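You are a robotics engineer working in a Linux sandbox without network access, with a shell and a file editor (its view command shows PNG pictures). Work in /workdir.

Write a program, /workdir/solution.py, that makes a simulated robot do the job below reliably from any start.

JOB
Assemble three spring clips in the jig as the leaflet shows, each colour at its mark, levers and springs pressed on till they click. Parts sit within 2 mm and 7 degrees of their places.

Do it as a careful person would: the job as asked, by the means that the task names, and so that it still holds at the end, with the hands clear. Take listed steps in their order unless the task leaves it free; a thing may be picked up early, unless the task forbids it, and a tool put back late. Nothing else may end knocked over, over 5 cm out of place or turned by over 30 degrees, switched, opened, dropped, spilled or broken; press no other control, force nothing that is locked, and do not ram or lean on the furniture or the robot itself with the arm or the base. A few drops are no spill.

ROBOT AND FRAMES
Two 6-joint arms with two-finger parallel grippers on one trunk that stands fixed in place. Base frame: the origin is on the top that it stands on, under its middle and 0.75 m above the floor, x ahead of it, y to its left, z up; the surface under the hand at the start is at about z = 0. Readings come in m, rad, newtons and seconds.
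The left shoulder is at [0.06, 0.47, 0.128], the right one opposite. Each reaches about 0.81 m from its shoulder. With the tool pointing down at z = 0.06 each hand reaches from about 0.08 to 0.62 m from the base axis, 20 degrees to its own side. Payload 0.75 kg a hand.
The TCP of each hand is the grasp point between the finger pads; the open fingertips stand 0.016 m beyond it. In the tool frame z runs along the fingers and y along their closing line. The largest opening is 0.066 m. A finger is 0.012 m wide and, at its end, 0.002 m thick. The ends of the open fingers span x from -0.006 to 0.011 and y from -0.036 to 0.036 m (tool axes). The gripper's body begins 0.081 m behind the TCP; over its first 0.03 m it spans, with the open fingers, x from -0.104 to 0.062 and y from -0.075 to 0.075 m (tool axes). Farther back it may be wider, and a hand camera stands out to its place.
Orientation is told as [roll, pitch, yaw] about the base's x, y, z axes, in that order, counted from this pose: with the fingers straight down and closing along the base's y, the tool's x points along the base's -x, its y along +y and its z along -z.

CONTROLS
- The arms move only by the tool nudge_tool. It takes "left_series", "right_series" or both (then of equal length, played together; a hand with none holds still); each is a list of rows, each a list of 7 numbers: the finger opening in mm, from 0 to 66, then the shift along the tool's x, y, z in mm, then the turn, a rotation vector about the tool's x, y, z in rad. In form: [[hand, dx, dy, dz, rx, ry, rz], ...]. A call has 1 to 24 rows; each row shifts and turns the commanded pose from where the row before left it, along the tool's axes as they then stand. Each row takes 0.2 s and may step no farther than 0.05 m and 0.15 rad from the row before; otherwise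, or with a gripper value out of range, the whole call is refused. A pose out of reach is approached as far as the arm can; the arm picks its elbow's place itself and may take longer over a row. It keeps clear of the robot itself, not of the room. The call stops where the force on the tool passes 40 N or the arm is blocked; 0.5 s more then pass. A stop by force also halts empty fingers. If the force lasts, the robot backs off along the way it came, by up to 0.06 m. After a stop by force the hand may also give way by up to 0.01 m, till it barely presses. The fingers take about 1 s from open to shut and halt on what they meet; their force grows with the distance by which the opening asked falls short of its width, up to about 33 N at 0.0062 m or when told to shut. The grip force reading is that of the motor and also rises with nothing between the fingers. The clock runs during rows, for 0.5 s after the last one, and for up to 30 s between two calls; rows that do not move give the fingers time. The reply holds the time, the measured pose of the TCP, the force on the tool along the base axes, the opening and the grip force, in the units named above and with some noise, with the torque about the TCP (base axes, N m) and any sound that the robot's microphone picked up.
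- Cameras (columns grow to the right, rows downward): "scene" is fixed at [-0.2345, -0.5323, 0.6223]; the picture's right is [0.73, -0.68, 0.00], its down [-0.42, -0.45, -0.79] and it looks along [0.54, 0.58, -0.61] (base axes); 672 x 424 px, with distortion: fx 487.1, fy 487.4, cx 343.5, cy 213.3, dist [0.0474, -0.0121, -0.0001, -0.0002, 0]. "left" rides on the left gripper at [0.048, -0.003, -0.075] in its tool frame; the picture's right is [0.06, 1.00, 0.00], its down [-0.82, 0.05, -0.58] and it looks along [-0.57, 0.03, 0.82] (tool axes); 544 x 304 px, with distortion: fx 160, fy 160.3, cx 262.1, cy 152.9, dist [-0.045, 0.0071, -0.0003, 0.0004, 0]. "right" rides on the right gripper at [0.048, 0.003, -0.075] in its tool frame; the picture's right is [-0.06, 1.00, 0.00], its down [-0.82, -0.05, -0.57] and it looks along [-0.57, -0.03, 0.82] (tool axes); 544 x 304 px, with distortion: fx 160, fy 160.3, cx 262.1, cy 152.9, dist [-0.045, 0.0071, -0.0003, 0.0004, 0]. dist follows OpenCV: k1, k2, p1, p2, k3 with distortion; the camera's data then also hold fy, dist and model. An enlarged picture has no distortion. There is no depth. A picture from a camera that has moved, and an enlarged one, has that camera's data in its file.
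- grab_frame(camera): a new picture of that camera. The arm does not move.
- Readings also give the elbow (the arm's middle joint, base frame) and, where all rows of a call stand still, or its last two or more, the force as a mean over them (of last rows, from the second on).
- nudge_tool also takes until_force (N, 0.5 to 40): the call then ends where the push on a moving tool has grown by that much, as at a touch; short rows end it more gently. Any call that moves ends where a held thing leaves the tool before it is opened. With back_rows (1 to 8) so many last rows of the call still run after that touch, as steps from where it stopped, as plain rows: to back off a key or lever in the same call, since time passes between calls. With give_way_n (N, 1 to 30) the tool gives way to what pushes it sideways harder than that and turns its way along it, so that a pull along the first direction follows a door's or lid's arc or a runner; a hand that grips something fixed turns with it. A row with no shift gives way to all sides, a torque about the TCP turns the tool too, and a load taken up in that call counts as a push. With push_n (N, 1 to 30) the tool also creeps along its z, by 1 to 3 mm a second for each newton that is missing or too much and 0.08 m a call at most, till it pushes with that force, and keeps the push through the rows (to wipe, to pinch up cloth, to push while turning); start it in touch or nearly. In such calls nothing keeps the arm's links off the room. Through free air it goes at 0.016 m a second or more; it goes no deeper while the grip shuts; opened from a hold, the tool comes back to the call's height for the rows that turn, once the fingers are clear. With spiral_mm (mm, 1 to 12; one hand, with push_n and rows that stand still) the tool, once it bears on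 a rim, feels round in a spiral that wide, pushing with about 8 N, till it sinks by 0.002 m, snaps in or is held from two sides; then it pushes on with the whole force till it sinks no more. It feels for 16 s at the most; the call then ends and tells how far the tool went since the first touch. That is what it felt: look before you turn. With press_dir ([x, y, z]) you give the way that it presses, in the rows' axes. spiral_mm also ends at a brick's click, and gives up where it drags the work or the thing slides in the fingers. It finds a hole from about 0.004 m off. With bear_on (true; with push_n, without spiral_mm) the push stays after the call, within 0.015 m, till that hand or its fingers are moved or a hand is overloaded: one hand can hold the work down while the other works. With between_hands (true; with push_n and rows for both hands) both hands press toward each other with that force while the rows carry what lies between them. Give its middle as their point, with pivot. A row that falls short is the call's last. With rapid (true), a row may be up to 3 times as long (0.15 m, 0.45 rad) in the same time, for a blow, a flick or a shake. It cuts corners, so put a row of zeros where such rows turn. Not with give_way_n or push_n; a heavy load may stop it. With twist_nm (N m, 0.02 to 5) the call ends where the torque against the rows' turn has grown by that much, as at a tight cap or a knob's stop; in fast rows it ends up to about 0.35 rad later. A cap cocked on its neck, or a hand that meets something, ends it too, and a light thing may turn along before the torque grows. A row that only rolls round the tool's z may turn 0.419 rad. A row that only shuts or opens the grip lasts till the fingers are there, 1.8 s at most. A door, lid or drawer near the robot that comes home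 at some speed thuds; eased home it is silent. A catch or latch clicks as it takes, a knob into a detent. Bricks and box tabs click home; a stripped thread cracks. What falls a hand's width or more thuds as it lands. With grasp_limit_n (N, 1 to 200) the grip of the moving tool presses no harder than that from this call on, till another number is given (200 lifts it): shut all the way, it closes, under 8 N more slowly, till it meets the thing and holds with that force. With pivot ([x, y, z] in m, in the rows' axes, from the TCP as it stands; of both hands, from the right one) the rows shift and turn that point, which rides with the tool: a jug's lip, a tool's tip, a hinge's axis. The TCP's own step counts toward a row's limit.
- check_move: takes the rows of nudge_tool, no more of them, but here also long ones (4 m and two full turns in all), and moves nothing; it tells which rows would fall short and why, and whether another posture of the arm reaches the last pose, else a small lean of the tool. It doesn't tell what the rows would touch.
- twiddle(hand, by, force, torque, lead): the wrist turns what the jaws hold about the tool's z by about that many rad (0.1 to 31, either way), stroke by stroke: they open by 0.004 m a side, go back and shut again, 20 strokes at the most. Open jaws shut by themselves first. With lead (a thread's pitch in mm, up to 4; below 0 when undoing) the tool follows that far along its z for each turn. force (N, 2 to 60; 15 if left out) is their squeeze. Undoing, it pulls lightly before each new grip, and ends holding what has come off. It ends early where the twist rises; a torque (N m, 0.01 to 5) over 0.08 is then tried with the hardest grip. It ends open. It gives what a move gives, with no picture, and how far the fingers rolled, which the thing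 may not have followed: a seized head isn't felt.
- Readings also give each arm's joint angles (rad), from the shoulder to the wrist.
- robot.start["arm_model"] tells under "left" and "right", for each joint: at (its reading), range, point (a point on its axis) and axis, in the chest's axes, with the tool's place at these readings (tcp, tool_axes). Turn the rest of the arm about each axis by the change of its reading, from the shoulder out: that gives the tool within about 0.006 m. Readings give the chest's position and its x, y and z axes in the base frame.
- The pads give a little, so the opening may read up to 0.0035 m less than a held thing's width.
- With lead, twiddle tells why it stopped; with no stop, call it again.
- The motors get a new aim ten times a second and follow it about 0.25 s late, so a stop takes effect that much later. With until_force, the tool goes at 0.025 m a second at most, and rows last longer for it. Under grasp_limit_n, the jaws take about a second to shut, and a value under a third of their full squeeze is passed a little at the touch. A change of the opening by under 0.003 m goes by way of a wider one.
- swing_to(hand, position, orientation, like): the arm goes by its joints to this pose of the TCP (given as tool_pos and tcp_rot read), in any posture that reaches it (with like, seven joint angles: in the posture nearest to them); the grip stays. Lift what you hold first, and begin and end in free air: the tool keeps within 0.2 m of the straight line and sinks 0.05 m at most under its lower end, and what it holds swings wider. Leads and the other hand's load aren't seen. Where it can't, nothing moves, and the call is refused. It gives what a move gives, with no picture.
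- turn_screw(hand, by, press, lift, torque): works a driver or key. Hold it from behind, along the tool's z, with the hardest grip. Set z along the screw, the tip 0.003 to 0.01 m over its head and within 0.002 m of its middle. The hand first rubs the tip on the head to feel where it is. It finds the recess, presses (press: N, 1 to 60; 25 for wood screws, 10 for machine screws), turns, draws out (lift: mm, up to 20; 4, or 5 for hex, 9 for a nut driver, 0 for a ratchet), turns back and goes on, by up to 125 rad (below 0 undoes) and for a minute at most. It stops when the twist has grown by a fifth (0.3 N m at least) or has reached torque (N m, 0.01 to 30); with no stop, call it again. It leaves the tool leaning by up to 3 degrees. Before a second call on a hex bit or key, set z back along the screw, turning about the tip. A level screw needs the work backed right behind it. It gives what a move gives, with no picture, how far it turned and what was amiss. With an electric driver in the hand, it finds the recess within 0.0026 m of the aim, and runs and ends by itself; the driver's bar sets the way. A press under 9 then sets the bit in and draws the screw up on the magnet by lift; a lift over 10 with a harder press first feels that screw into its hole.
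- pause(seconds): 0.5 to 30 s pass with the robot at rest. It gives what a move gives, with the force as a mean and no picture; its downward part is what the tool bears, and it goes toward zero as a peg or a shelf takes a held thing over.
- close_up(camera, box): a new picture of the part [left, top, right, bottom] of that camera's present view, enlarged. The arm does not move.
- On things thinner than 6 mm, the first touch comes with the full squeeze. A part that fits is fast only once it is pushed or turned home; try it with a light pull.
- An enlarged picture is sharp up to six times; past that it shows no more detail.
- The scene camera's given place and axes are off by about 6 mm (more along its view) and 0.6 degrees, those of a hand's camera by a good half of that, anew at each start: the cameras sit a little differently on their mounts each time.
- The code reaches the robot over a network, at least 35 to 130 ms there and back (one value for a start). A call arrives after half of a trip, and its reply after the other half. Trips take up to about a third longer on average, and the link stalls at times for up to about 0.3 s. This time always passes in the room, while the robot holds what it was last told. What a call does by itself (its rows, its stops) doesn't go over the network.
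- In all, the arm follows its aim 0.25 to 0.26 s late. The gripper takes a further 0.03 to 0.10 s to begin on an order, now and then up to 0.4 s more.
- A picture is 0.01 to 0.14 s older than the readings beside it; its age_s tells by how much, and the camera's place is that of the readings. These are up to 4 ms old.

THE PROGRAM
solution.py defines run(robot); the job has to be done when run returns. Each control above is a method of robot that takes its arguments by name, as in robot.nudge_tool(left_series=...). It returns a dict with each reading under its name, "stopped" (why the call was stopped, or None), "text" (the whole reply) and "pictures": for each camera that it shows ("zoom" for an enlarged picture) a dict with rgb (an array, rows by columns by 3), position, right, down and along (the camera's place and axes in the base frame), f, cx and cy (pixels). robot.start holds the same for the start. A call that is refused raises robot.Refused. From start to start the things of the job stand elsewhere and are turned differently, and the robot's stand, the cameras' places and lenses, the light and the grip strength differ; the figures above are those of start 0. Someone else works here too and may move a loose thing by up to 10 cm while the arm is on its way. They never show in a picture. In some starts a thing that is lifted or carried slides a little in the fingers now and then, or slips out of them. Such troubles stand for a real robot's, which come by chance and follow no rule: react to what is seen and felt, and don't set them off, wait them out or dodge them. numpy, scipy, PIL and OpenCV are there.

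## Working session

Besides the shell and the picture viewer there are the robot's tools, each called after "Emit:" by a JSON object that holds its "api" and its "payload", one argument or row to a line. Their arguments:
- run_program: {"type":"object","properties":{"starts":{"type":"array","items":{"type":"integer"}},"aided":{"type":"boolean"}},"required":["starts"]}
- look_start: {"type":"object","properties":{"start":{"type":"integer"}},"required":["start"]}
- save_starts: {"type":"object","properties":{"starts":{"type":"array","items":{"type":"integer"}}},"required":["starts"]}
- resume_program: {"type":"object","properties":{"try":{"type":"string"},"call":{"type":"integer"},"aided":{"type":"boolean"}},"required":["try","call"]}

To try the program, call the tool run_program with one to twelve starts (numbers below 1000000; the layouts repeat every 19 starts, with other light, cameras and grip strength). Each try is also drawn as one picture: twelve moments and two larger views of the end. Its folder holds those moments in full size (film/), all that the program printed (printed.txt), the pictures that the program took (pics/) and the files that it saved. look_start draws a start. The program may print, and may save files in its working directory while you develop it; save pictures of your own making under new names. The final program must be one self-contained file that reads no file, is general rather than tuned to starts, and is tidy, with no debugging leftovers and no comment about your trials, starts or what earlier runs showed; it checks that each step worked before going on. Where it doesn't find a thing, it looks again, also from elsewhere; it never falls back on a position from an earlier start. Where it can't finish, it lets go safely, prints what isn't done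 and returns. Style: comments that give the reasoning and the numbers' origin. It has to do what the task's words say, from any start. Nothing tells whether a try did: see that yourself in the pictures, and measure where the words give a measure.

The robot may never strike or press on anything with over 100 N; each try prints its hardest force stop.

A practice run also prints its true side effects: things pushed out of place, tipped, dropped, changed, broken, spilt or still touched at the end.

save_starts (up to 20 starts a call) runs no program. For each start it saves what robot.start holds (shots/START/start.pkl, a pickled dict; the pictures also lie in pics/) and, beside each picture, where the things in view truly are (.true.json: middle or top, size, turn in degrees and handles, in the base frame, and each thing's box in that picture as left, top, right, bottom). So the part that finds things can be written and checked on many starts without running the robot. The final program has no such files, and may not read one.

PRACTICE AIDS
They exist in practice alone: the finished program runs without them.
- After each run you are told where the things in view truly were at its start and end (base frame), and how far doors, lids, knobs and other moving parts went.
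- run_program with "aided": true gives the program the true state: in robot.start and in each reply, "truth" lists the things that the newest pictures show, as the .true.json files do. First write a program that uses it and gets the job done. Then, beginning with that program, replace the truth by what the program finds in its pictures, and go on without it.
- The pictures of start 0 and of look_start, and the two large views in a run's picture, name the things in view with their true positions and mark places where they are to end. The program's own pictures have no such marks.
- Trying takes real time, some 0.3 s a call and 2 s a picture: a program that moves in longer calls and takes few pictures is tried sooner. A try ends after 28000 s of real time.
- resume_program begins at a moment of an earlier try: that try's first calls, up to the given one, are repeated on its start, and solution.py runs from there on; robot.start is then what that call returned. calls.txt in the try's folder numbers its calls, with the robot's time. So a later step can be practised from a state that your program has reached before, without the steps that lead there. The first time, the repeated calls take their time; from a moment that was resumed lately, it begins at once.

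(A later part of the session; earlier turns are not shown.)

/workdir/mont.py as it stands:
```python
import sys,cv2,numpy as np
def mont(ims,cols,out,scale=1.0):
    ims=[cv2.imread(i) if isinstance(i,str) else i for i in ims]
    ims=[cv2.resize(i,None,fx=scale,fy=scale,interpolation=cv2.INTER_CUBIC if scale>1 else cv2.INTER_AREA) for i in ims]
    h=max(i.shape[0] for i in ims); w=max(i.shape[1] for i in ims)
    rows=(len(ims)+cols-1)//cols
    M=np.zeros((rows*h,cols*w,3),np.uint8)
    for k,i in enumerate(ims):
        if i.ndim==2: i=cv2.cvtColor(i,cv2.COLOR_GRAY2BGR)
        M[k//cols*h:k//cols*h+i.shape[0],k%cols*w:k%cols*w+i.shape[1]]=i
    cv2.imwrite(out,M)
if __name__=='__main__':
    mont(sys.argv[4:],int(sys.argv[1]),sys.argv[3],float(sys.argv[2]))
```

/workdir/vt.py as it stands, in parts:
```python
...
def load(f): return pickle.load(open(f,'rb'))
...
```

```bash
cd /workdir && cat src/30_vision.py src/40_hand.py
```

```text
# --------------------------------------------------------------------------------------- vision

class View:
    """An enlarged, hence undistorted, hand camera picture. Poses in it are in the hand frame."""

    def __init__(self, picture, mount):
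        self.rgb = picture['rgb'].astype(np.float32)
        self.smooth = cv2.GaussianBlur(self.rgb, (0, 0), 0.7)
        self.size = np.array(self.rgb.shape[1::-1])
        self.eye = mount[:3, 3]
        self.focal = picture['f']
        lens = np.array([[self.focal, 0, picture['cx']], [0, self.focal, picture['cy']], [0, 0, 1]])
        self.matrix = lens @ inv(mount)[:3]

    def project(self, points):
        image = points @ self.matrix[:, :3].T + self.matrix[:, 3]
        return image[..., :2] / np.maximum(image[..., 2:], 1e-3)

    def plan(self, plane, reach, grain):
        """The picture laid onto the plane z = 0 of a pose (column x, row y), and where it holds."""
        count = 2 * round(reach / grain) + 1
        corner = -(count // 2) * grain
        mapping = (self.matrix @ plane)[:, [0, 1, 3]] @ [[grain, 0, corner], [0, grain, corner],
                                                         [0, 0, 1]]
        shrink = grain * self.focal / norm(plane[:3, 3] - self.eye)
        source = cv2.GaussianBlur(self.rgb, (0, 0), max(0.4 * shrink, 0.3))
        flags = cv2.WARP_INVERSE_MAP | cv2.INTER_LINEAR
        image = cv2.warpPerspective(source, mapping, (count, count), flags=flags,
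                                    borderMode=cv2.BORDER_REPLICATE)
        seen = cv2.warpPerspective(np.ones_like(source[..., 0]), mapping, (count, count), flags=flags)
        return image, seen > 0.99

    def edge_points(self, shape, pose, cover, spacing):
        """Points on the shape's visible edges, `spacing` pixels apart, and the edges' directions."""
        ends = self.project(put(pose, shape.edges))
        lengths = norm(ends[:, 1] - ends[:, 0], axis=1)
        counts = np.clip(np.round((lengths - 3) / spacing + 0.3), 0, 400).astype(int)
        edge = np.repeat(np.arange(len(counts)), counts)
        share = np.concatenate([(np.arange(n) + 0.5) / max(n, 1) for n in counts])
        share = 0.5 + (share - 0.5) * (1 - 3 / lengths[edge])   # corners blur: keep off them
        along = shape.edges[edge, 1] - shape.edges[edge, 0]
        points = shape.edges[edge, 0] + along * share[:, None]
        pixels = self.project(put(pose, points))
        keep = np.flatnonzero(((pixels > 4) & (pixels < self.size - 5)).all(axis=1))
        keep = keep[~(shape.at(pose) + cover).hides(put(pose, points[keep]), self.eye)]
        # Two edges that run side by side within the blur show as one: the first listed stays.
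        heading = (ends[edge, 1] - ends[edge, 0]) / lengths[edge, None]
        first, second = keep[cKDTree(pixels[keep]).query_pairs(3.2, output_type='ndarray')].T
        offset = pixels[second] - pixels[first]
        beside = abs((offset * heading[first]).sum(axis=1)) < 0.7 * spacing
        beside &= (edge[first] != edge[second]) & (abs((heading[first] * heading[second]).sum(1)) > 0.95)
        keep = np.setdiff1d(keep, second[beside])
        return points[keep], along[keep] / norm(along[keep], axis=1, keepdims=True)

    def find_edges(self, pixels, heading, radius):
        """The offset, square to each heading, of the best edge within `radius`, and its contrast."""
        across = np.c_[-heading[:, 1], heading[:, 0]]
        steps = np.arange(-radius - 0.75, radius + 0.8, 0.25)
        line = pixels[:, None] + across[:, None] * steps[:, None]
        profile = np.mean([cv2.remap(self.smooth, np.float32(line + heading[:, None] * slide), None,
                                     cv2.INTER_LINEAR, borderMode=cv2.BORDER_REPLICATE)
                           for slide in (-1.5, 0, 1.5)], axis=0)
        slope = norm(profile[:, 4:] - profile[:, :-4], axis=2)
        before, here, after, steps = slope[:, :-2], slope[:, 1:-1], slope[:, 2:], steps[3:-3]
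        merit = np.where((here >= before) & (here > after), here * np.exp(-(steps / radius) ** 2), 0)
        best = np.arange(len(pixels)), merit.argmax(axis=1)
        bend = np.minimum((before - 2 * here + after)[best], -1e-6)
        offset = steps[best[1]] + np.clip(0.125 * (before - after)[best] / bend, -0.25, 0.25)
        return across, offset, np.where(merit[best] > 0, here[best], 0)

    def fit(self, shape, guess, spread, cover=Shape(), radii=(7, 5, 3, 2, 2)):
        """The pose that lays the shape's edges on the picture's, and the share of them that match.

        spread: how far the guess may be off (three shifts, three turns, in the shape's axes).
        """
        pose, quality = guess, 0.0
        for count, radius in enumerate(radii):
            if count in (0, 2):
                points, along = self.edge_points(shape, pose, cover, 3.0)
            if len(points) < 12:
                return guess, 0.0
            pixels = self.project(put(pose, points))
            heading = self.project(put(pose, points + 0.1 * along)) - pixels
            heading /= norm(heading, axis=1, keepdims=True) + 1e-9
            across, offset, contrast = self.find_edges(pixels, heading, radius)
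            # How far each of six small motions of the shape moves each point across its edge.
            motions = [frame(turn(step[3:]), step[:3]) for step in np.eye(6) * 1e-4]
            effect = np.stack([((self.project(put(pose @ motion, points)) - pixels) * across).sum(1)
                               for motion in motions], axis=1) / 1e-4
            # Faint edges count less, and so do those that disagree with the rest (Cauchy weights).
            trust = np.clip((contrast - 2) / 10, 0, 1)
            stiffness = np.diag(1 / np.square(spread))
            strayed = difference(inv(guess) @ pose, np.eye(4))
            step = np.zeros(6)
            for width in radius * np.array([1.0, 0.5, 0.3, 0.2, 0.2]):
                weight = trust / (1 + ((offset - effect @ step) / width) ** 2)
                step = np.linalg.solve(effect.T * weight @ effect + stiffness,
                                       effect.T @ (weight * offset) - stiffness @ strayed)
            pose = pose @ frame(turn(step[3:]), step[:3])
            quality = np.mean((abs(offset - effect @ step) < 0.8) & (contrast > 4))
        return pose, quality

    def hunt(self, shape, guesses, reach, cover=Shape(), grain=0.5):
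        """Slide each guess up to `reach` in its own plane to where its edges match best.

        Returns the moved guesses, best first. They must all lie near the first one.
        """
        top = shape.edges[..., 2].mean()
        plane = guesses[0] @ flat(z=top)
        slack = round(reach / grain)
        image, _ = self.plan(plane, reach + 1.5 * abs(shape.edges).max() + 5, grain)
        slope = np.stack([cv2.Sobel(image, -1, *order, scale=0.25) for order in ((1, 0), (0, 1))], -1)
        slopes = [norm(slope @ np.float32([-np.sin(a), np.cos(a)]), axis=2)
                  for a in np.arange(8) * np.pi / 8]
        # One map of edges for each of eight headings. It saturates, so that a faint outline that
        # is all there beats a few glaring edges, and is blurred to forgive a wrong height.
        maps = []
        for k in range(8):
            edge = np.maximum(slopes[k] - slopes[(k + 4) % 8] - 2, 0)
            maps.append(cv2.GaussianBlur(edge / (edge + 15), (0, 0), 1.2))
        to_plan = inv((self.matrix @ plane)[:, [0, 1, 3]])
        middle = len(image) // 2

        def on_plan(points):
            spots = np.c_[self.project(points), np.ones(len(points))] @ to_plan.T
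            return spots[:, :2] / spots[:, 2:] / grain + middle

        found = []
        for guess in guesses:
            points, along = self.edge_points(shape, guess, cover, 6.0)
            spots = on_plan(put(guess, points))
            heading = on_plan(put(guess, points + 0.1 * along)) - spots
            bins = np.round(np.arctan2(heading[:, 1], heading[:, 0]) * 8 / np.pi).astype(int) % 8
            score = np.zeros((2 * slack + 1,) * 2, np.float32)
            for (u, v), k in zip(np.clip(np.round(spots), slack, 2 * middle - slack).astype(int), bins):
                score += maps[k][v - slack:v + slack + 1, u - slack:u + slack + 1]
            _, best, _, (u, v) = cv2.minMaxLoc(score)
            shift = plane[:3, :2] @ [u - slack, v - slack] * grain
            found.append((best / (len(points) + 10), flat(*shift) @ guess))
        return [pose for _, pose in sorted(found, key=lambda entry: -entry[0])]


# ---------------------------------------------------------------------------------------- hands

# Friction, for each joint from shoulder to wrist, as measured with small steps. A joint slides
# when its aim leads it by enough, and then stops about DRAG short. With a lead up to SAFE_LEAD it
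# only creeps, by that lead in CREEP_TIME: slowly, but without jumps.
DRAG = np.array([1.8, 18.0, 5.5, 1.7, 2.0, 2.0]) * 1e-3
SAFE_LEAD = np.array([1.7, 13.0, 4.0, 2.5, 2.5, 2.5]) * 1e-3
BREAKAWAY = np.array([4.0, 21.0, 9.0, 6.0, 6.5, 6.5]) * 1e-3
CREEP_TIME = np.array([18.0, 35.0, 8.0, 16.0, 16.0, 16.0])
LEAST_SLIDE = np.array([1.3, 3.5, 3.5, 4.0, 4.0, 5.0]) * 1e-3
JOINTS = [0, 1, 3, 4, 5, 6]   # of the seven joint readings the third is a blank
REACH = 594.0   # the arm's two links add up to 606 mm; nearly straight it steers badly
TWIST_LIMIT = np.radians(173)   # the last joint's range is 175 degrees either way


def camera_pose(picture):
    axes = np.c_[picture['right'], picture['down'], picture['along']]
    return frame(turn(turn_vector(axes)), 1000 * np.array(picture['position']))


class Hand:
    """One arm with its gripper and camera."""

    def __init__(self, robot, side):
        self.robot, self.side = robot, side
        model = robot.start['arm_model'][side]
        chest = 1000 * np.array(robot.start['chest position'])
        self.rest = np.array(model['at'])[JOINTS]
        self.pivots = 1000 * np.array(model['point'])[JOINTS] + chest
        self.axes = np.array(model['axis'])[JOINTS]
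        self.take(robot.start)
        tool_axes = turn(turn_vector(np.transpose(model['tool_axes'])))
        self.read = frame(tool_axes, 1000 * np.array(robot.start[side + '_tool_pos'])) @ TOOL_TO_HAND
        self.aim = self.read
        self.stated_mount = inv(self.read) @ camera_pose(robot.start['pictures'][side])
        self.mount = self.stated_mount
        self.opening = 66.0
        self.grey = None   # the table as this camera shows it
        self.sag = np.array([0, -5.0, -1.5, 0, 0, 0]) * 1e-3   # the lead at which each joint is at rest
        self.slides = np.zeros(6)
        self.slack = np.zeros(6)   # each joint's true angle less its reading
        self.slack_doubt = np.eye(6) * np.radians(2.5) ** 2

    def take(self, reply):
        """Take over the readings of a reply."""
        def reading(name):
            return np.array(reply[f'{self.side}_{name}'])

        rotation = Rotation.from_euler('xyz', reading('tcp_rot')).as_matrix()
        self.read = frame(rotation, 1000 * reading('tool_pos')) @ flat(z=-16)
        self.joints = reading('joint angles')[JOINTS]
        self.gap = 1000 * float(reading('finger_gap'))
        self.force = reading('wrist_force')

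    def jacobian(self):
        """Column by column, the fingertips' shift and turn for a turn of each joint."""
        link, columns = np.eye(4), []
        for axis, pivot, angle in zip(self.axes, self.pivots, self.joints - self.rest):
            now = link[:3, :3] @ axis
            columns.append(np.r_[np.cross(now, self.read[:3, 3] - put(link, pivot)), now])
            link = link @ frame(turn(axis * angle), pivot - turn(axis * angle) @ pivot)
        return np.transpose(columns)

    @property
    def lean(self):
        """The turn from the hand's orientation as read to its true one."""
        return self.jacobian()[3:] @ self.slack

    @property
    def pose(self):
        return displaced(self.read, np.r_[0, 0, 0, self.lean])

    def as_read(self, pose):
        return displaced(pose, np.r_[0, 0, 0, -self.lean])

    def learn_lean(self, level_thing, doubt=np.radians(0.4)):
        """Improve the joints' slack (Kalman filter) from a thing seen that is known to lie level."""
        up = (self.pose @ level_thing)[:3, 2]
        effect = self.jacobian()[3:5]
        self.slack_doubt += np.eye(6) * np.radians(0.3) ** 2   # it changes with the posture
        gain = self.slack_doubt @ effect.T @ inv(effect @ self.slack_doubt @ effect.T
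                                                 + np.eye(2) * doubt ** 2)
        self.slack = self.slack + gain @ np.cross(up, [0, 0, 1])[:2]
        self.slack_doubt -= gain @ effect @ self.slack_doubt

    def send(self, aims, **options):
        """Play one row for each aim (a pose as read); returns the last reply."""
        for first in range(0, len(aims), 24):
            rows = []
            for aim in aims[first:first + 24]:
                step = TOOL_TO_HAND @ inv(self.aim) @ aim @ inv(TOOL_TO_HAND)
                rows.append([float(self.opening), *difference(step, np.eye(4)).tolist()])
                self.aim = aim
            reply = self.robot.nudge_tool(**{self.side + '_series': rows}, **options)
            self.take(reply)
            if reply['stopped']:
                self.aim = self.read   # a stop drops the aim where the hand is
                break
        return reply

    def led(self, lead):
        """The aim that leads the joints by so much."""
        return displaced(self.read, self.jacobian() @ (lead + self.sag))

    def learn_sag(self, direction):
        """After a move through free air: a joint that slid lags its aim by its sag and its drag."""
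        lag = np.linalg.solve(self.jacobian(), difference(self.aim, self.read))
        self.slides += abs(direction)
        self.sag += abs(direction) / np.minimum(self.slides + 1, 6) * (lag - direction * DRAG - self.sag)
        self.sag = np.clip(self.sag, lag - BREAKAWAY, lag + BREAKAWAY)

    def bearing(self, point):
        return np.arctan2(*(point - self.pivots[0])[1::-1])

    def stretch(self, pose):
        """From the shoulder to the wrist, which is 216 mm behind the fingertips."""
        return norm(put(pose, (0, 0, 216)) - self.pivots[1])

    def leaning(self, pose):
        """The pose, leant towards the shoulder about the fingertips as far as the reach asks."""
        axis = turn([0, 0, self.bearing(pose[:3, 3])]) @ [0, -0.02, 0]
        for _ in range(45):
            if self.stretch(self.as_read(pose)) > REACH:
                pose = displaced(pose, np.r_[0, 0, 0, axis])
        return pose

    def twist(self, pose):
        """The last joint's angle, but for its sign, with the fingers down at this pose."""
        return wrap(yaw_of(pose) - self.bearing(pose[:3, 3]))

    def line(self, start, goal, stride):
        """Aims along a straight line, with the wrist turning the way that its range allows."""
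        twists = [self.twist(start), self.twist(goal)]
        count = int(max(norm(goal[:3, 3] - start[:3, 3]) / stride, abs(np.diff(twists)[0]) / 0.1,
                        abs(wrap(yaw_of(goal) - yaw_of(start))) / 0.1)) + 1
        leans = [turn_vector(pose[:3, :3] @ levelled(pose)[:3, :3].T) for pose in (start, goal)]
        count = max(count, int(norm(leans[1] - leans[0]) / 0.05) + 1)
        aims = []
        for share in np.linspace(0, 1, count + 1)[1:]:
            mix = np.array([1 - share, share])
            point = mix @ [start[:3, 3], goal[:3, 3]]
            aims.append(displaced(flat(*point, self.bearing(point) + mix @ twists),
                                  np.r_[0, 0, 0, mix @ leans]))
        return aims[:-1] + [goal]

    def move(self, *poses, stride=25.0):
        """Go through free air by way of these poses; friction leaves it some millimetres off."""
        aims = [self.aim]
        for pose in poses:
            aims += self.line(aims[-1], self.as_read(pose), stride)
        reply = self.send(aims[1:])
        if not reply['stopped']:
            last = np.linalg.solve(self.jacobian(), difference(aims[-1], aims[-2]))
            self.learn_sag(np.sign(last) * (abs(last) > 2 * DRAG))
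        return reply

    def settle(self, pose, sideways, upward):
        """Bring the fingertips to a nearby pose within these limits, and leave them at rest there."""
        goal = self.as_read(pose)
        # A turn of 0.01 rad weighs like 0.25 mm: it moves the end of a base by as much.
        weight = np.array([1, 1, sideways / upward, 25, 25, 25])
        resting = False
        for _ in range(30):
            jacobian, miss, before = self.jacobian(), difference(goal, self.read), self.read
            off, askew = norm(miss[:2]), norm(miss[3:])
            need = np.linalg.solve(jacobian, miss)
            if off < sideways and abs(miss[2]) < upward and askew < 0.015 + 0.01 * sideways:
                if resting:
                    return True
                lead, rows = np.zeros(6), 0
            elif ((off > sideways + 0.6 or abs(miss[2]) > upward + 1.2 or askew > 0.02 + 0.01 * sideways)
                  and (abs(need) > LEAST_SLIDE).any()):
                lead, rows = np.where(abs(need) > LEAST_SLIDE, need + np.sign(need) * DRAG, 0), 1
            else:
                rows = 10
                pace = (0.2 * rows + 0.7) / CREEP_TIME
                # The small penalty on the leads shares the work out among the joints.
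                lead = SAFE_LEAD * lsq_linear(
                    np.r_[weight[:, None] * jacobian * pace * SAFE_LEAD, 0.03 * np.eye(6)],
                    np.r_[weight * miss, np.zeros(6)], bounds=(-1, 1)).x
            resting = rows == 0
            aims = self.line(self.aim, self.led(lead), 10.0)
            if self.send(aims + aims[-1:] * rows)['stopped']:
                return False
            moved = np.linalg.solve(jacobian, difference(self.read, before))
            self.learn_sag(np.sign(moved) * (abs(moved) > 1.2 * LEAST_SLIDE))
        return False

    def arc(self):
        """The way that the fingertips go for each mm down when the shoulder alone turns."""
        way = self.jacobian()[:3, 1]
        return way / -way[2]

    def sink(self, depth, **options):
        """Lower by the shoulder alone: the other joints keep stuck, so the way is known."""
        lead = np.zeros(6)
        lead[1] = DRAG[1] + depth / abs(self.jacobian()[2, 1])
        aims = self.line(self.aim, self.led(lead), 2.5)
        return self.send(aims + aims[-1:], **options)

    def grip(self, opening, rows=2, **options):
        self.opening = opening
        return self.send([self.led(0)] * rows, **options)

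    def look(self, point, zoom):
        """An enlarged picture round a point of the hand frame. It renews the reading of the pose."""
        ray = put(inv(self.mount), point)
        size = np.array([544, 304])   # the hand cameras' format and lens, as stated
        middle = np.clip(160 * ray[:2] / ray[2] + [262, 153], size / zoom / 2, size - size / zoom / 2)
        corners = np.round(np.r_[middle - size / zoom / 2, middle + size / zoom / 2])
        reply = self.robot.close_up(camera=self.side, box=corners.astype(int).tolist())
        picture = reply['pictures']['zoom']
        self.read = camera_pose(picture) @ inv(self.stated_mount)
        return View(picture, self.mount)

    def fingers(self):
        """The fingers as they hide things in a picture."""
        return finger_shape(self.gap, 0.4).solid()

    def calibrate(self):
        """Find where the camera truly sits, by looking at the fingers. Returns how well they fit."""
        self.grip(40, rows=4)
        view, shape = self.look((0, 0, 8), 4), finger_shape(self.gap)
        guesses = view.hunt(shape, [flat(z=z) for z in (0, -3, 3, -6, 6, -9, 9, -12, 12)], 16)
        pose, quality = max((view.fit(shape, guess, (4, 4, 4, 0.005, 0.005, 0.005), radii=(8, 6, 4, 3, 2, 2))
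                             for guess in guesses[:3]), key=lambda result: result[1])
        self.mount = inv(pose) @ self.mount
        return quality
```

```bash
cd /workdir && cat src/50_survey.py src/60_job.py dev.py exp.py build.sh
```

```text
# --------------------------------------------------------------------------------------- survey

HUES = {'red': 0, 'yellow': 48, 'blue': 218}   # degrees


def colour_masks(image, grey):
    """Where each lever colour shows, once the camera's cast is taken out by the table's grey."""
    hue, strength, value = cv2.split(cv2.cvtColor(np.float32(image * grey.mean() / grey),
                                                  cv2.COLOR_RGB2HSV))
    vivid = (strength > 0.4) & (value > 0.55 * grey.mean())
    return {name: vivid & (abs((hue - at + 180) % 360 - 180) < 22) for name, at in HUES.items()}


def disc(width):
    return cv2.getStructuringElement(cv2.MORPH_ELLIPSE, (width, width))


def blobs(mask):
    """Outline, middle, width and length of each patch of a mask."""
    outlines, _ = cv2.findContours(np.uint8(mask), cv2.RETR_EXTERNAL, cv2.CHAIN_APPROX_NONE)
    for outline in outlines:
        middle, sides, _ = cv2.minAreaRect(outline)
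        yield outline, np.array(middle), min(sides) + 1, max(sides) + 1


def sightings(view, hand):
    """What may be a mark or a part in a picture from high up, as (kind, x, y). Sizes tell them
    apart, with a wide margin; a close look has to confirm each."""
    reach = 330
    centre = put(hand.pose, (40, 0, 0))[:2]
    plane = inv(hand.pose) @ flat(*centre, 10)
    image, seen = view.plan(plane, reach, 1.0)
    grid = np.mgrid[-reach:reach + 1:4, -reach:reach + 1:4].T
    behind = finger_shape(hand.gap, 1.5).hides(put(plane, lifted(grid.reshape(-1, 2), 0)), view.eye)
    seen &= cv2.resize(np.uint8(behind.reshape(grid.shape[:2])), None, fx=4, fy=4)[:len(seen), :len(seen)] == 0
    if hand.grey is None:
        hand.grey = np.median(image[seen], axis=0)
    light = image.mean(axis=2)

    # Whatever is pale and larger than a part is the leaflet, whose drawings must not count.
    pale = cv2.morphologyEx(np.uint8(seen & (light > 1.5 * hand.grey.mean())), cv2.MORPH_CLOSE, disc(5))
    paper = np.zeros_like(pale)
    for outline, _, width, length in blobs(pale):
        if length > 90:
            cv2.fillConvexPoly(paper, cv2.convexHull(outline), 1)
    found = []

    def note(kind, middle):
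        found.append((kind, *(centre + middle - reach)))

    def in_open(middle):
        return not paper[int(middle[1]), int(middle[0])]

    for colour, mask in colour_masks(image, hand.grey).items():
        for _, middle, width, length in blobs(mask & seen):
            if 8 < width < 17 and 20 < length < 33:
                note('mark', middle)
            elif width >= 17 and 28 < length < 52 and in_open(middle):
                note(colour, middle)
    white = (image / hand.grey).min(axis=2)
    ground = cv2.morphologyEx(white, cv2.MORPH_OPEN, disc(35))
    for _, middle, width, length in blobs(seen & (white > ground + 0.4) & (white > 1.15)):
        if 16 < width < 38 and 38 < length < 66 and in_open(middle):
            note('base', middle)
    # A spring may shine or look dark: it is a small spot with plain ground all round it.
    odd = abs(light - cv2.medianBlur(np.uint8(light), 31)) > 0.17 * hand.grey.mean()
    for _, middle, width, length in blobs(cv2.morphologyEx(np.uint8(odd & seen), cv2.MORPH_CLOSE, disc(5))):
        if 5 < width < 22 and 8 < length < 28 and in_open(middle):
            around = np.arange(36) * np.pi / 18
            u, v = np.clip(middle + (length / 2 + 5) * np.c_[np.cos(around), np.sin(around)],
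                           0, 2 * reach).astype(int).T
            plain = seen[v, u] & ~odd[v, u] & (abs(light[v, u] / np.median(light[v, u]) - 1) < 0.2)
            if plain.mean() > 0.75:
                note('spring', middle)
    return found


def jig_in(view, hand):
    """The jig's pose in the hand frame, if its row of three marks shows in a picture from high up."""
    marks = [np.array(place) for kind, *place in sightings(view, hand) if kind == 'mark']
    fits = []
    for left, middle, right in itertools.permutations(marks, 3):
        if abs(norm(left - right) / (2 * NEST_PITCH) - 1) < 0.12 and norm(left + right - 2 * middle) < 12:
            yaw = np.arctan2(*(left - right)[::-1]) - np.pi / 2
            guess = inv(hand.pose) @ flat(*middle, 10, yaw) @ flat(-MARK_X, 0, NEST_HEIGHT)
            fits.append(view.fit(JIG, guess, (20, 20, 20, 0.05, 0.05, 0.1), hand.fingers(),
                                 radii=(9, 7, 5, 4, 3, 2, 2, 2)))
    return max(fits, key=lambda result: result[1], default=(None, 0))


# ------------------------------------------------------------------------------------------ job

class Part:
    def __init__(self, name, shape, width, grasp, seat, entry, turns):
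        self.name, self.shape, self.width = name, shape, width
        self.grasp = grasp   # the hand's pose in the part's frame
        self.seat = seat     # the part's pose in the nest's frame
        self.entry = entry   # how far above its seat it first meets what guides it
        self.turns = turns   # turns about z that leave it looking the same


BASE_PART = Part('base', BASE, 22.4, flat(x=-5.5, z=-1.5), flat(), 4.7, [0])
LEVER_PARTS = {colour: Part(colour, LEVER, 28.0, flat(x=-2, z=-1), flat(x=-4.3, z=5.4), 5.9, [0])
               for colour in HUES}
SPRING_PART = Part('spring', SPRING, 13.0, flat(z=5), flat(x=-12.8, z=-0.3), 9.3, [0, np.pi])
TRAVEL = 75.0   # height of the fingertips on the way


class Job:
    def __init__(self, robot):
        self.hands = [Hand(robot, side) for side in ('left', 'right')]
        self.seen = []
        self.jig = {}
        self.fitted = [[], [], []]

    def spot(self, hand, x, y, z, pitch=0.0):
        outward = np.sign(hand.pivots[0, 1])
        return hand.leaning(frame(turn([0, -pitch, 0]), (x, outward * y, z)))

    def park(self, hand):
        self.travel(hand, self.spot(hand, 220, 280, 225))

    def travel(self, hand, goal):
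        """Up, over and down."""
        start = hand.pose
        height = max(TRAVEL, min(start[2, 3], goal[2, 3]))
        way = [hand.leaning(raised(pose, height - pose[2, 3])) for pose in (start, goal)
               if pose[2, 3] < height]
        return hand.move(*way, goal)

    def survey(self, hand):
        hand.opening = 66
        for x, y, pitch in ((170, 120, 0), (290, 150, 0), (370, 170, 0.3)):
            self.travel(hand, self.spot(hand, x, y, 230, pitch))
            view = hand.look((-48, 0, -300), 2)
            if hand not in self.jig:
                jig, quality = jig_in(view, hand)
                if quality > 0.55:
                    hand.learn_lean(jig)
                    self.jig[hand] = hand.pose @ jig
            self.seen += sightings(view, hand)

    def assembly(self):
        return sum((part.shape.at(pose) for nest in self.fitted for part, pose in nest), JIG)

    def see(self, view, shape, guesses, reach, spread, cover):
        """Best fit among the likeliest places that a hunt turns up."""
        return max((view.fit(shape, guess, spread, cover)
                    for guess in view.hunt(shape, guesses, reach, cover)[:4]),
                   key=lambda result: result[1])

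    def find(self, hand, part, place):
        hand.opening = 66
        self.travel(hand, hand.leaning(flat(*place, 105)))
        view = hand.look(put(inv(hand.pose), (*place, 10)), 3.5)
        guesses = [inv(hand.pose) @ flat(*place, z, yaw) for z in (2, 15)
                   for yaw in np.arange(0, 2 * np.pi / len(part.turns), np.radians(10))]
        pose, quality = self.see(view, part.shape, guesses, 30, (5, 5, 8, 0.03, 0.03, 0.2), hand.fingers())
        return levelled(hand.pose @ pose) if quality > 0.45 else None

    def refind(self, hand, part, pose, reach):
        view = hand.look(put(inv(hand.pose), put(pose, (0, 0, 3))), 4)
        guesses = [inv(hand.pose) @ pose @ flat(z=z, yaw=yaw)
                   for z in (0, -reach / 2, reach / 2) for yaw in (0, -0.08, 0.08)]
        tilt = 0.005 if part is SPRING_PART else 0.03
        seen, quality = self.see(view, part.shape, guesses, reach, (3, 3, 4, tilt, tilt, 0.1), hand.fingers())
        if quality < 0.45:
            return None
        if part is not SPRING_PART:
            hand.learn_lean(seen)
        return levelled(hand.pose @ seen)

    def pick(self, hand, part, pose):
        pose = min((pose @ flat(yaw=a) for a in part.turns), key=lambda p: abs(wrap(yaw_of(p))))
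        hand.opening = part.width + 13
        self.travel(hand, raised(pose @ part.grasp, 25))
        pose = self.refind(hand, part, pose, 12)
        hand.settle(raised(pose @ part.grasp, 1), 1.5, 1.5)
        pose = self.refind(hand, part, pose, 4)
        hand.settle(pose @ part.grasp, 0.7, 0.7)
        held = inv(hand.pose) @ pose
        hand.grip(0, rows=5)
        hand.move(raised(hand.pose, 30))
        return held

    def align(self, hand, part, k, held):
        seat = NESTS[k] @ part.seat
        self.travel(hand, raised(self.jig[hand] @ seat @ inv(held), part.entry + 18))
        reach = 14
        for attempt in range(7):
            view = hand.look(put(held, (0, 0, -3)), 3)
            if attempt == 0:
                held, quality = self.see(view, part.shape, [held], 6, (2, 1, 2, 0.1, 0.05, 0.1), hand.fingers())
            else:
                held, quality = view.fit(part.shape, held, (2, 1, 2, 0.1, 0.05, 0.1), hand.fingers(), radii=(4, 3, 2, 2))
            cover = hand.fingers() + part.shape.at(held).solid()
            guess = inv(hand.pose) @ self.jig[hand]
            if attempt == 0:
                guess = view.hunt(NEST, [guess @ NESTS[k]], reach, cover)[0] @ inv(NESTS[k])
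            jig, quality = view.fit(self.assembly(), guess, (4, 4, 4, 0.03, 0.03, 0.05), cover)
            hand.learn_lean(jig)
            self.jig[hand] = hand.pose @ jig
            goal = raised(self.jig[hand] @ seat @ inv(held), part.entry - 0.7)
            goal = flat(*-2.4 * hand.arc()) @ goal
            miss = difference(goal, hand.pose)
            say('miss', miss * [1, 1, 1, 57, 57, 57], 'part in seat', inv(jig @ seat) @ held)
            if norm(miss[:2]) < (0.6 if part is BASE_PART else 0.35) and abs(miss[2]) < 0.8:
                return held
            hand.settle(goal if attempt else raised(goal, 2), (0.45 if part is BASE_PART else 0.25) if attempt else 1.0, 0.6 if attempt else 1.5)
        return held



# ------------------------------------------------------------------ development hooks only
import pickle, os, sys
np.set_printoptions(precision=3, suppress=True, linewidth=170)
DEV = dict(n=0, log=[], out='.', t=0, draw=True)
def desc(T):
    r = np.degrees(Rotation.from_matrix(T[:3, :3]).as_euler('xyz'))
    return '(%.2f %.2f %.2f | %.1f %.1f %.1f)' % (*T[:3, 3], *r)
def overlay(view, shape, pose, cover=Shape(), sc=2, im=None, col=(0, 255, 0)):
    if im is None: im = cv2.resize(view.rgb[:, :, ::-1].astype('u1'), None, fx=sc, fy=sc, interpolation=cv2.INTER_CUBIC)
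    p, _ = view.edge_points(shape, pose, cover, 3.0)
    for u in view.project(put(pose, p)):
        cv2.circle(im, tuple(int(x) for x in np.round(((u + .5) * sc - .5) * 16)), 12, col, -1, cv2.LINE_AA, 4)
    return im
class Recorder:
    def __init__(s, robot):
        s.robot = robot; s.start = robot.start; s.Refused = robot.Refused
        DEV['log'].append(('start', {}, robot.start))
    def __getattr__(s, name):
        f = getattr(s.robot, name)
        def call(**kw):
            r = f(**kw); DEV['log'].append((name, kw, r)); DEV['n'] += 1; DEV['t'] = r.get('t', DEV['t'])
            if r.get('stopped'): say('STOPPED', r['stopped'])
            extra = [l for l in r.get('text', '').split('\n') if l and not l.startswith(('t:', 'left', 'right', 'chest', 'zoom'))]
            if extra and name != 'close_up': say('TEXT', extra)
            return r
        return call
def say(*a):
    print('[%d %.0fs]' % (DEV['n'], DEV['t']), *[desc(x) if isinstance(x, np.ndarray) and x.shape == (4, 4) else '%.2f' % x if isinstance(x, float) else x for x in a])
def dump():
    pickle.dump(DEV['log'], open('log.pkl', 'wb'))
def hook():
    fit0, see0, settle0 = View.fit, Job.see, Hand.settle
    state = dict(quiet=0)
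    def show(view, shape, pose, q, cover):
        name = {id(BASE): 'base', id(LEVER): 'lever', id(SPRING): 'spring'}.get(id(shape), 'jig' if len(shape.edges) > 100 else 'other')
        say('  fit', name, float(q), pose)
        if DEV['draw']:
            view.dbg = overlay(view, shape, pose, cover, im=getattr(view, 'dbg', None), col=(0, 255, 0) if name == 'jig' else (255, 0, 255))
            cv2.imwrite('%s/o%03d.jpg' % (DEV['out'], DEV['n']), view.dbg)
    def fit(self, shape, guess, spread, cover=Shape(), **k):
        r = fit0(self, shape, guess, spread, cover, **k)
        if not state['quiet']: show(self, shape, *r, cover)
        return r
    def see(self, view, shape, guesses, reach, spread, cover):
        state['quiet'] = 1; r = see0(self, view, shape, guesses, reach, spread, cover); state['quiet'] = 0
        show(view, shape, *r, cover); return r
    def settle(self, pose, a, b):
        n, t = DEV['n'], DEV['t']; d0 = difference(pose, self.pose); r = settle0(self, pose, a, b)
        say('  settle', r, DEV['n'] - n, 'calls %.0fs' % (DEV['t'] - t), d0[:3].round(1), '->', (difference(pose, self.pose) * [1, 1, 1, 1e3, 1e3, 1e3]).round(2), 'sag', (self.sag * 1e3).round(0))
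        return r
    View.fit, Job.see, Hand.settle = fit, see, settle
class Replay:
    def __init__(s, f): s.log = pickle.load(open(f, 'rb')); s.start = s.log[0][2]; s.i = 0; s.Refused = KeyError
    def __getattr__(s, n):
        def call(**k):
            s.i += 1; assert s.log[s.i][0] == n, (s.i, n); return s.log[s.i][2]
        return call
def checkpoint(J, **extra):
    for H in J.hands: H.send([H.aim]) if 0 else None
    st = dict(hands=[{k: v for k, v in H.__dict__.items() if k != 'robot'} for H in J.hands], jig=[J.jig.get(H) for H in J.hands],
              rest={k: v for k, v in J.__dict__.items() if k not in ('hands', 'jig', 'fitted')},
              fitted=[[(p.name, T) for p, T in n] for n in J.fitted], extra=extra)
    pickle.dump(st, open('state%d.pkl' % DEV['n'], 'wb')); say('checkpoint')
def restore(robot, path):
    st = pickle.load(open(path, 'rb')); J = Job.__new__(Job); J.__dict__.update(st['rest']); J.hands = []
    for d in st['hands']:
        H = Hand.__new__(Hand); H.__dict__.update(d); H.robot = robot; J.hands.append(H)
    J.jig = dict(zip(J.hands, st['jig'])); P = dict(LEVER_PARTS, base=BASE_PART, spring=SPRING_PART)
    J.fitted = [[(P[p], T) for p, T in n] for n in st['fitted']]
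    DEV['n'] = int(path.split('state')[-1][:-4])
    return J, st['extra']
def inspect(J,H,part,k,guess=None,zoom=3):
    G=inv(H.pose)@J.jig[H]
    v=H.look(put(G@NESTS[k],(-5,0,3)),zoom); G=inv(H.pose)@J.jig[H]
    S=NESTS[k]@(part.seat if guess is None else guess)
    j,q=v.fit(J.assembly(),G,(3,3,3,.05,.05,.05),H.fingers()+part.shape.at(G@S).solid())
    H.learn_lean(j); J.jig[H]=H.pose@j
    b,q=J.see(v,part.shape,[j@S@flat(z=z) for z in(0,2,4,6)],2,(1,1,3,.1,.2,.05),H.fingers()+J.assembly().at(j).solid())
    say(part.name,'in nest',inv(j@NESTS[k])@b); return inv(j)@b
def press(J,H,k,x,z,depths):
    T=J.jig[H]@NESTS[k]@flat(x=x,z=z)
    H.grip(0,rows=4,grasp_limit_n=10); H.settle(raised(T,2.5),.7,1); H.learn=0
    p0=H.pose; a0=H.led(0)
    for d in depths:
        lead=np.zeros(6); lead[1]=DRAG[1]+d/abs(H.jacobian()[2,1]); a=displaced(a0,H.jacobian()@lead)
        r=H.send(H.line(H.aim,a,2.5)+[a]); say('press',d,difference(H.pose,T)[:3],H.force)
        if r['stopped']: break
    H.move(raised(H.pose,25)); H.grip(40,rows=3,grasp_limit_n=200)
def run(robot):
    robot=Recorder(robot); hook()
    try:
        J=Job(robot); L,R=J.hands; k=1
        for H in J.hands: J.park(H)
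        for H in J.hands:
            H.calibrate(); J.survey(H); J.park(H)
        for H in J.hands:
            if H not in J.jig: J.jig[H]=list(J.jig.values())[0]
        place=min((np.array(p) for kk,*p in J.seen if kk=='base'),key=lambda p:abs(p[1]-150))
        pose=J.find(L,BASE_PART,place)
        held=J.pick(L,BASE_PART,pose); say('held',held,L.gap)
        held=J.align(L,BASE_PART,k,held)
        z=L.pose; r=L.sink(BASE_PART.entry+1.7+3); say('sunk',difference(L.pose,z),L.force)
        L.grip(30,rows=3); L.move(raised(L.pose,30))
        J.fitted[k].append((BASE_PART,inspect(J,L,BASE_PART,k))); J.park(L)
        P=LEVER_PARTS['yellow']
        place=min((np.array(p) for kk,*p in J.seen if kk=='yellow'),key=lambda p:p[1])
        pose=J.find(R,P,place); held=J.pick(R,P,pose); say('held',held,R.gap)
        held=J.align(R,P,k,held); checkpoint(J,held=held)
        z=R.pose; r=R.sink(P.entry+1.7+2); say('sunk',difference(R.pose,z),R.force)
        R.send([R.aim]*2); v=R.look(put(held,(0,0,0)),4); v.fit(LEVER,held,(2,1,2,.1,.05,.1),R.fingers())
        R.grip(36,rows=3); R.move(raised(R.pose,25))
        T=inspect(J,R,P,k); checkpoint(J)
        press(J,R,k,-5,(inv(NESTS[k])@T)[2,3]+3.56,(4,6,8,10,12,14,16))
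        J.fitted[k].append((P,inspect(J,R,P,k))); checkpoint(J)
    finally: dump()
#!/bin/bash
# ./build.sh          -> clean solution.py ;  ./build.sh exp.py -> library + dev hooks + experiment
cd /workdir
if [ -z "$1" ]; then cat src/*.py > solution.py; else cat src/*.py dev.py "$@" > solution.py; fi
cat src/*.py dev.py > lib.py
python3 -m py_compile solution.py
```

```bash
cd /workdir && ls runs/013_start18 | head -50; sed -n 1,200p runs/013_start18/printed.txt | cut -c1-200 | tail -60; python3 mont.py 2 0.7 v/m.png runs/013_start18/o080.jpg runs/013_start18/o094.jpg runs/013_start18/o134.jpg runs/013_start18/o140.jpg
```

```text
calls.txt
film
film.png
log.pkl
o004.jpg
o006.jpg
o013.jpg
o015.jpg
o022.jpg
o025.jpg
o030.jpg
o038.jpg
o043.jpg
o048.jpg
o052.jpg
o055.jpg
o057.jpg
o063.jpg
o073.jpg
o080.jpg
o094.jpg
o121.jpg
o134.jpg
o137.jpg
o140.jpg
o161.jpg
pics
printed.txt
solution.py
state134.pkl
state140.pkl
state161.pkl
[35 51s] held (6.00 0.26 2.06 | 0.2 0.0 0.1) 21.90
[38 60s]   fit base 0.91 (8.64 -0.00 1.80 | 0.0 -0.1 0.1)
[38 60s]   fit jig 0.87 (1.58 1.74 -29.33 | 0.2 -0.7 0.5)
[38 60s] miss [ -7.186   1.407 -24.746   0.158  -0.597   0.404] part in seat (7.41 -1.69 31.05 | -0.2 0.6 -0.4)
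[42 67s]   settle True 4 calls 7s [ -7.2   1.4 -22.7] -> [-0.93  0.34  1.37 -2.51  7.72  0.56] sag [-2. -5. -2.  5.  1. -3.]
[43 67s]   fit base 0.90 (8.60 -0.01 1.89 | 0.1 0.0 0.1)
[43 67s]   fit jig 0.84 (7.40 0.36 -4.70 | -0.1 0.3 0.1)
[43 67s] miss [-1.005 -0.098 -0.152 -0.123  0.323  0.041] part in seat (1.16 -0.38 6.60 | 0.1 -0.3 -0.0)
[47 75s]   settle True 4 calls 8s [-1.  -0.1 -0.2] -> [-0.25 -0.28  0.08 -1.25  1.12  1.76] sag [-2. -5. -2.  5.  1. -3.]
[48 75s]   fit base 0.90 (8.60 -0.01 1.90 | 0.0 0.0 0.1)
[48 75s]   fit jig 0.84 (8.20 0.19 -4.40 | 0.0 0.1 0.1)
[48 75s] miss [-0.227 -0.287  0.118 -0.013  0.118  0.044] part in seat (0.39 -0.20 6.30 | 0.0 -0.1 -0.0)
[49 78s] sunk [-0.065  0.53  -6.391  0.009 -0.     0.002] [-2.   6.9  5.8]
[52 80s]   fit jig 0.82 (10.26 -6.74 -6.32 | -2.9 -0.3 0.2)
[52 80s]   fit base 0.47 (12.56 -6.16 -6.04 | -13.6 -4.2 0.3)
[52 80s] base in nest (2.31 0.56 0.30 | -10.7 -3.9 -0.0)
[55 86s]   fit lever 0.98 (-2.92 1.19 -90.24 | 0.3 -0.1 -7.4)
[57 88s]   fit lever 0.99 (-1.59 -2.72 -29.74 | -1.1 0.5 1.1)
[62 97s]   settle True 5 calls 9s [ -3.6  -1.6 -29.8] -> [-1.1  -0.02  0.28 -4.87 14.68  3.96] sag [ 4. 10. -3. -5.  1.  5.]
[63 97s]   fit lever 1.00 (-0.64 0.82 0.57 | -0.3 0.5 0.3)
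[69 108s]   settle True 6 calls 12s [-2.5  1.2 -0.4] -> [-0.45 -0.01  0.35 -1.71  5.14 -5.32] sag [ 3.  9. -3. -4.  5.  3.]
[71 111s] held (1.57 -0.09 1.34 | -0.1 0.3 -0.3) 27.40
[73 115s]   fit lever 0.99 (0.87 -0.05 1.50 | -0.4 -0.1 -0.3)
[73 115s]   fit jig 0.81 (-3.91 0.70 -38.74 | -0.2 0.1 -1.7)
[73 115s] miss [ -8.973   1.244 -27.224   0.213   0.155  -1.388] part in seat (9.05 -0.75 34.84 | -0.2 -0.2 1.4)
[79 122s]   settle True 6 calls 7s [ -9.    1.2 -25.2] -> [-0.76  0.2   0.57  0.14 12.72  6.21] sag [ 2. -9.  3.  1. -1.  2.]
[80 122s]   fit lever 0.47 (-0.63 -0.33 3.68 | -3.1 0.5 -1.1)
[80 122s]   fit jig 0.82 (3.78 -0.01 -12.52 | -0.4 0.6 0.0)
[80 122s] miss [ 0.399  1.052 -3.131  2.709  0.002  1.162] part in seat (-0.27 -0.44 10.75 | -2.7 -0.1 -1.2)
[93 148s]   settle True 13 calls 26s [ 0.4  1.1 -3.1] -> [ 0.15  0.05  0.5  -1.49  4.4   2.81] sag [ 2. -9.  2.  2. -2.  2.]
[94 148s]   fit lever 0.55 (-0.96 -0.05 3.45 | 0.1 2.8 0.1)
[94 148s]   fit jig 0.80 (2.83 -1.14 -8.61 | -3.2 0.9 -1.0)
[94 148s] miss [-0.068 -0.109  0.982 -3.276 -1.803 -1.155] part in seat (0.31 0.34 6.64 | 3.3 1.8 1.2)
[120 199s]   settle True 26 calls 51s [-0.1 -0.1  1. ] -> [ 0.08  0.04 -0.07  1.89  0.11 -0.43] sag [ 1. -1.  1.  1.  1.  1.]
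[121 199s]   fit lever 0.44 (-1.23 -0.03 3.56 | -0.3 3.5 0.4)
[121 199s]   fit jig 0.81 (2.72 -0.28 -8.89 | 0.2 2.6 0.1)
[121 199s] miss [ 0.398  0.164  0.76   0.517 -0.871 -0.366] part in seat (-0.21 0.30 6.86 | -0.5 0.9 0.4)
[133 224s]   settle True 12 calls 25s [0.4 0.2 0.8] -> [ 0.03 -0.04 -0.1  -0.48  5.54 -3.05] sag [ 1. -3.  0.  2. -2.  1.]
[134 224s]   fit lever 0.50 (-1.62 -0.01 3.68 | -0.8 3.6 0.5)
[134 224s]   fit jig 0.80 (1.72 -0.37 -9.16 | -0.3 3.7 0.3)
[134 224s] miss [-0.007  0.158  0.394  0.488  0.141 -0.2  ] part in seat (0.12 0.31 7.20 | -0.5 -0.1 0.2)
[134 224s] checkpoint
[135 227s] sunk [ 0.166 -0.716 -4.37  -0.007 -0.    -0.   ] [-2.6 -7.   4.1]
[137 228s]   fit lever 0.29 (-0.75 0.36 2.45 | -0.2 5.8 4.0)
[140 230s]   fit jig 0.77 (2.23 5.77 -13.18 | 1.7 3.4 0.1)
[140 230s]   fit lever 0.43 (-0.86 4.64 -3.33 | 6.1 6.4 2.8)
[140 230s] yellow in nest (-3.67 -0.84 9.68 | 4.2 3.1 2.7)
[140 230s] checkpoint
[151 257s]   settle True 10 calls 25s [-1.1  5.6  1.4] -> [ 0.03  0.28 -0.76  0.01 -0.54  0.42] sag [ 1. -2. -8.  3.  5.  0.]
[152 259s] press 4 [-0.243 -0.666  1.557] [-1.5 -2.1  2. ]
[153 260s] press 6 [-0.458 -0.798 -0.044] [-1.3 -2.6  1.2]
[154 261s] press 8 [-0.49  -0.53  -1.846] [-1.5 -1.8  1.8]
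[155 262s] press 10 [-1.035 -2.321 -5.845] [-2.8 -7.7 -0.2]
[156 263s] press 12 [-1.035 -2.221 -5.845] [-1.3 -3.9  2.4]
[157 264s] press 14 [-0.904 -1.688 -6.044] [-0.4  0.5  4.6]
[158 265s] press 16 [-0.935 -1.589 -6.246] [-2.2 -6.   4.6]
[161 268s]   fit jig 0.79 (6.94 5.28 -19.33 | 2.8 -1.0 -0.4)
[161 268s]   fit lever 0.47 (0.51 2.61 -3.18 | 3.0 5.2 4.0)
[161 268s] yellow in nest (-6.12 -1.92 16.38 | 0.2 6.4 4.1)
[161 268s] checkpoint
```

View /workdir/v/m.png

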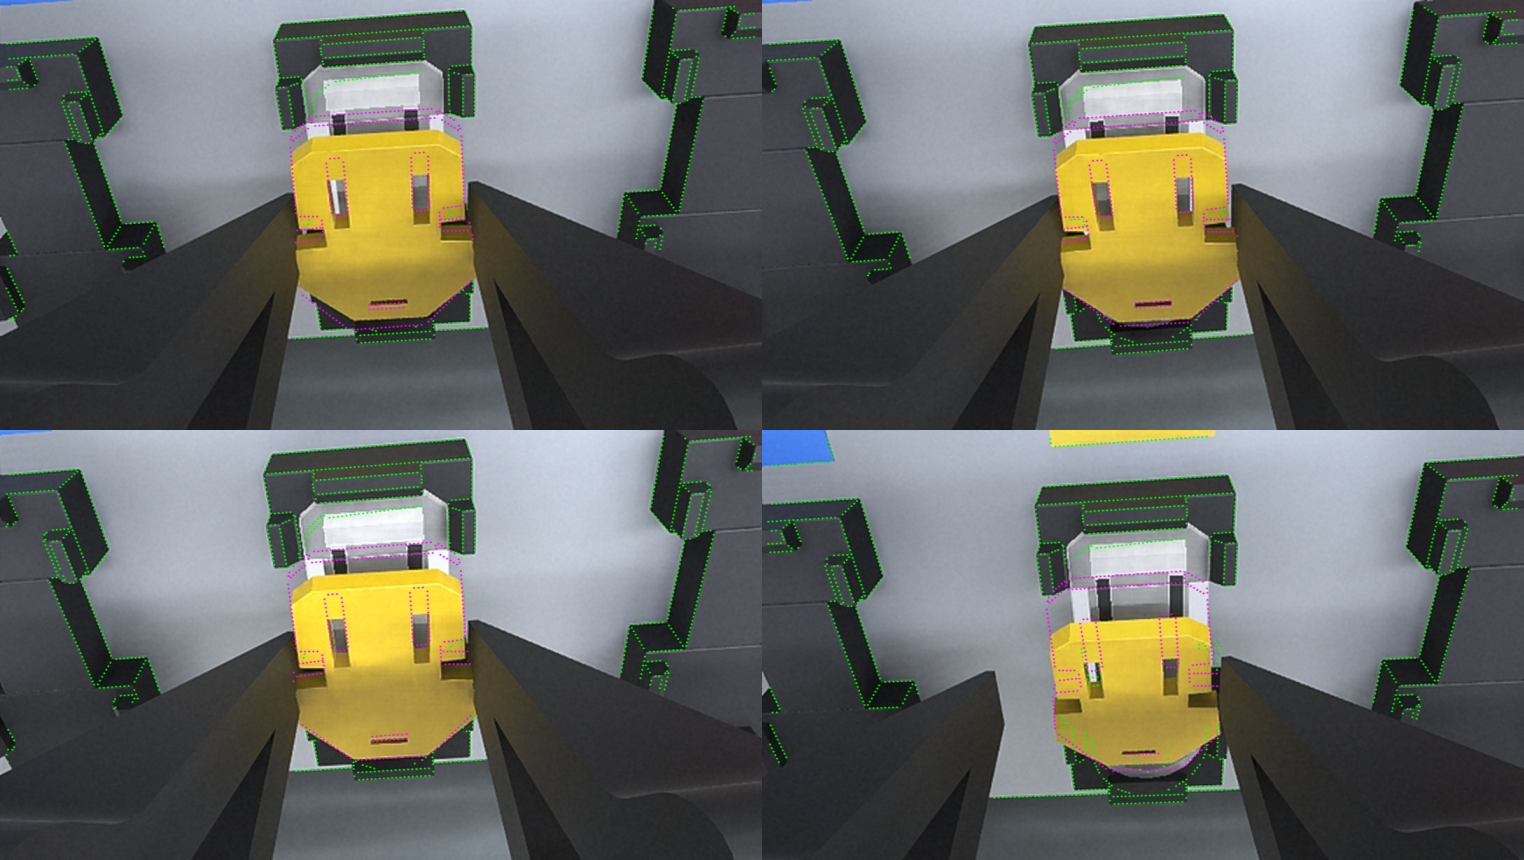

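```bash
cd /workdir && ls runs/005_start18/*.pkl && cat m_spr.py | head -60 && python3 - <<'E'
import pickle,cv2,numpy as np,glob
ims=[]
for f in sorted(glob.glob('runs/005_start18/spr*z.pkl')):
    p=pickle.load(open(f,'rb'))
    if 'pictures' in p: p=p['pictures']['zoom']
    print(f,p['rgb'].shape,p['f'],p['position'])
    ims.append(p['rgb'][:,:,::-1])
n=len(ims); ims+= [ims[0]*0]*(-n%3)
cv2.imwrite('v/m.png',np.vstack([np.hstack(ims[i:i+3]) for i in range(0,len(ims),3)]))
E
```

```text
runs/005_start18/base0f.pkl
runs/005_start18/base0z.pkl
runs/005_start18/base1f.pkl
runs/005_start18/base1z.pkl
runs/005_start18/base2f.pkl
runs/005_start18/base2z.pkl
runs/005_start18/base3f.pkl
runs/005_start18/base3z.pkl
runs/005_start18/base4f.pkl
runs/005_start18/base4z.pkl
runs/005_start18/base5f.pkl
runs/005_start18/base5z.pkl
runs/005_start18/jig0f.pkl
runs/005_start18/jig0z.pkl
runs/005_start18/jig1f.pkl
runs/005_start18/jig1z.pkl
runs/005_start18/jig2f.pkl
runs/005_start18/jig2z.pkl
runs/005_start18/jig3f.pkl
runs/005_start18/jig3z.pkl
runs/005_start18/jig4f.pkl
runs/005_start18/jig4z.pkl
runs/005_start18/jig5f.pkl
runs/005_start18/jig5z.pkl
runs/005_start18/jig6f.pkl
runs/005_start18/jig6z.pkl
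runs/005_start18/lev0f.pkl
runs/005_start18/lev0z.pkl
runs/005_start18/lev1f.pkl
runs/005_start18/lev1z.pkl
runs/005_start18/lev2f.pkl
runs/005_start18/lev2z.pkl
runs/005_start18/lev3f.pkl
runs/005_start18/lev3z.pkl
runs/005_start18/spr0f.pkl
runs/005_start18/spr0z.pkl
runs/005_start18/spr1f.pkl
runs/005_start18/spr1z.pkl
runs/005_start18/spr2f.pkl
runs/005_start18/spr2z.pkl
runs/005_start18/spr3f.pkl
runs/005_start18/spr3z.pkl
runs/005_start18/spr4f.pkl
runs/005_start18/spr4z.pkl
from mv import *
from mont import mont
R='runs/005_start18/'
par=dict(w=3.75,H=11.3,y0=6.2,y1=6.0,z1=1.5,y2=6.6,z2=7.8,y3=6.2,z3=9.4,y4=4.8,z4=10.4,y5=2.3,z5=11.1,t=0.7,wx=1.8,wy=2.2)
def build(q):
    globals().update(q)
    h=np.array([(y0,0),(y1,z1),(y2,z2),(y3,z3),(y4,z4),(y5,z5),(0,H)]); o=np.vstack([h,h[-2::-1]*[-1,1]])
    d=np.gradient(o,axis=0); d[1:-1]=(lambda e:e[1:]+e[:-1])(np.diff(o,axis=0)/np.linalg.norm(np.diff(o,axis=0),axis=1)[:,None]); d/=np.linalg.norm(d,axis=1)[:,None]
    i=o+t*np.c_[-d[:,1],d[:,0]]
    f,e=prism([np.vstack([o,i[::-1]])],-w,w,'x',use='tb')
    for s in(-1,1):
        e.append((np.array([-w,s*y0,0]),np.array([w,s*y0,0])))
        e.append((np.array([-wx,s*wy,z5+.1]),np.array([wx,s*wy,z5+.1])))
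        e.append((np.array([s*wx,-wy,z5+.1]),np.array([s*wx,0,H+.02])));e.append((np.array([s*wx,wy,z5+.1]),np.array([s*wx,0,H+.02])))
    return f,e
if __name__=='__main__':
    mont([cv2.resize(cv2.imread(R+f'spr{i}z.png')[y:y+150,x:x+150],None,fx=5,fy=5,interpolation=cv2.INTER_CUBIC) for i,x,y in[(2,200,30),(3,180,30)]],2,'v/b.png')
runs/005_start18/spr0z.pkl (307, 544, 3) 930.8 [0.1743 0.3134 0.1081]
runs/005_start18/spr1z.pkl (307, 544, 3) 962.1 [0.113  0.3338 0.1037]
runs/005_start18/spr2z.pkl (307, 544, 3) 961.1 [0.2058 0.3913 0.1048]
runs/005_start18/spr3z.pkl (307, 544, 3) 959.5 [0.2121 0.4005 0.0989]
runs/005_start18/spr4z.pkl (307, 544, 3) 951.7 [0.2119 0.4006 0.0988]
```

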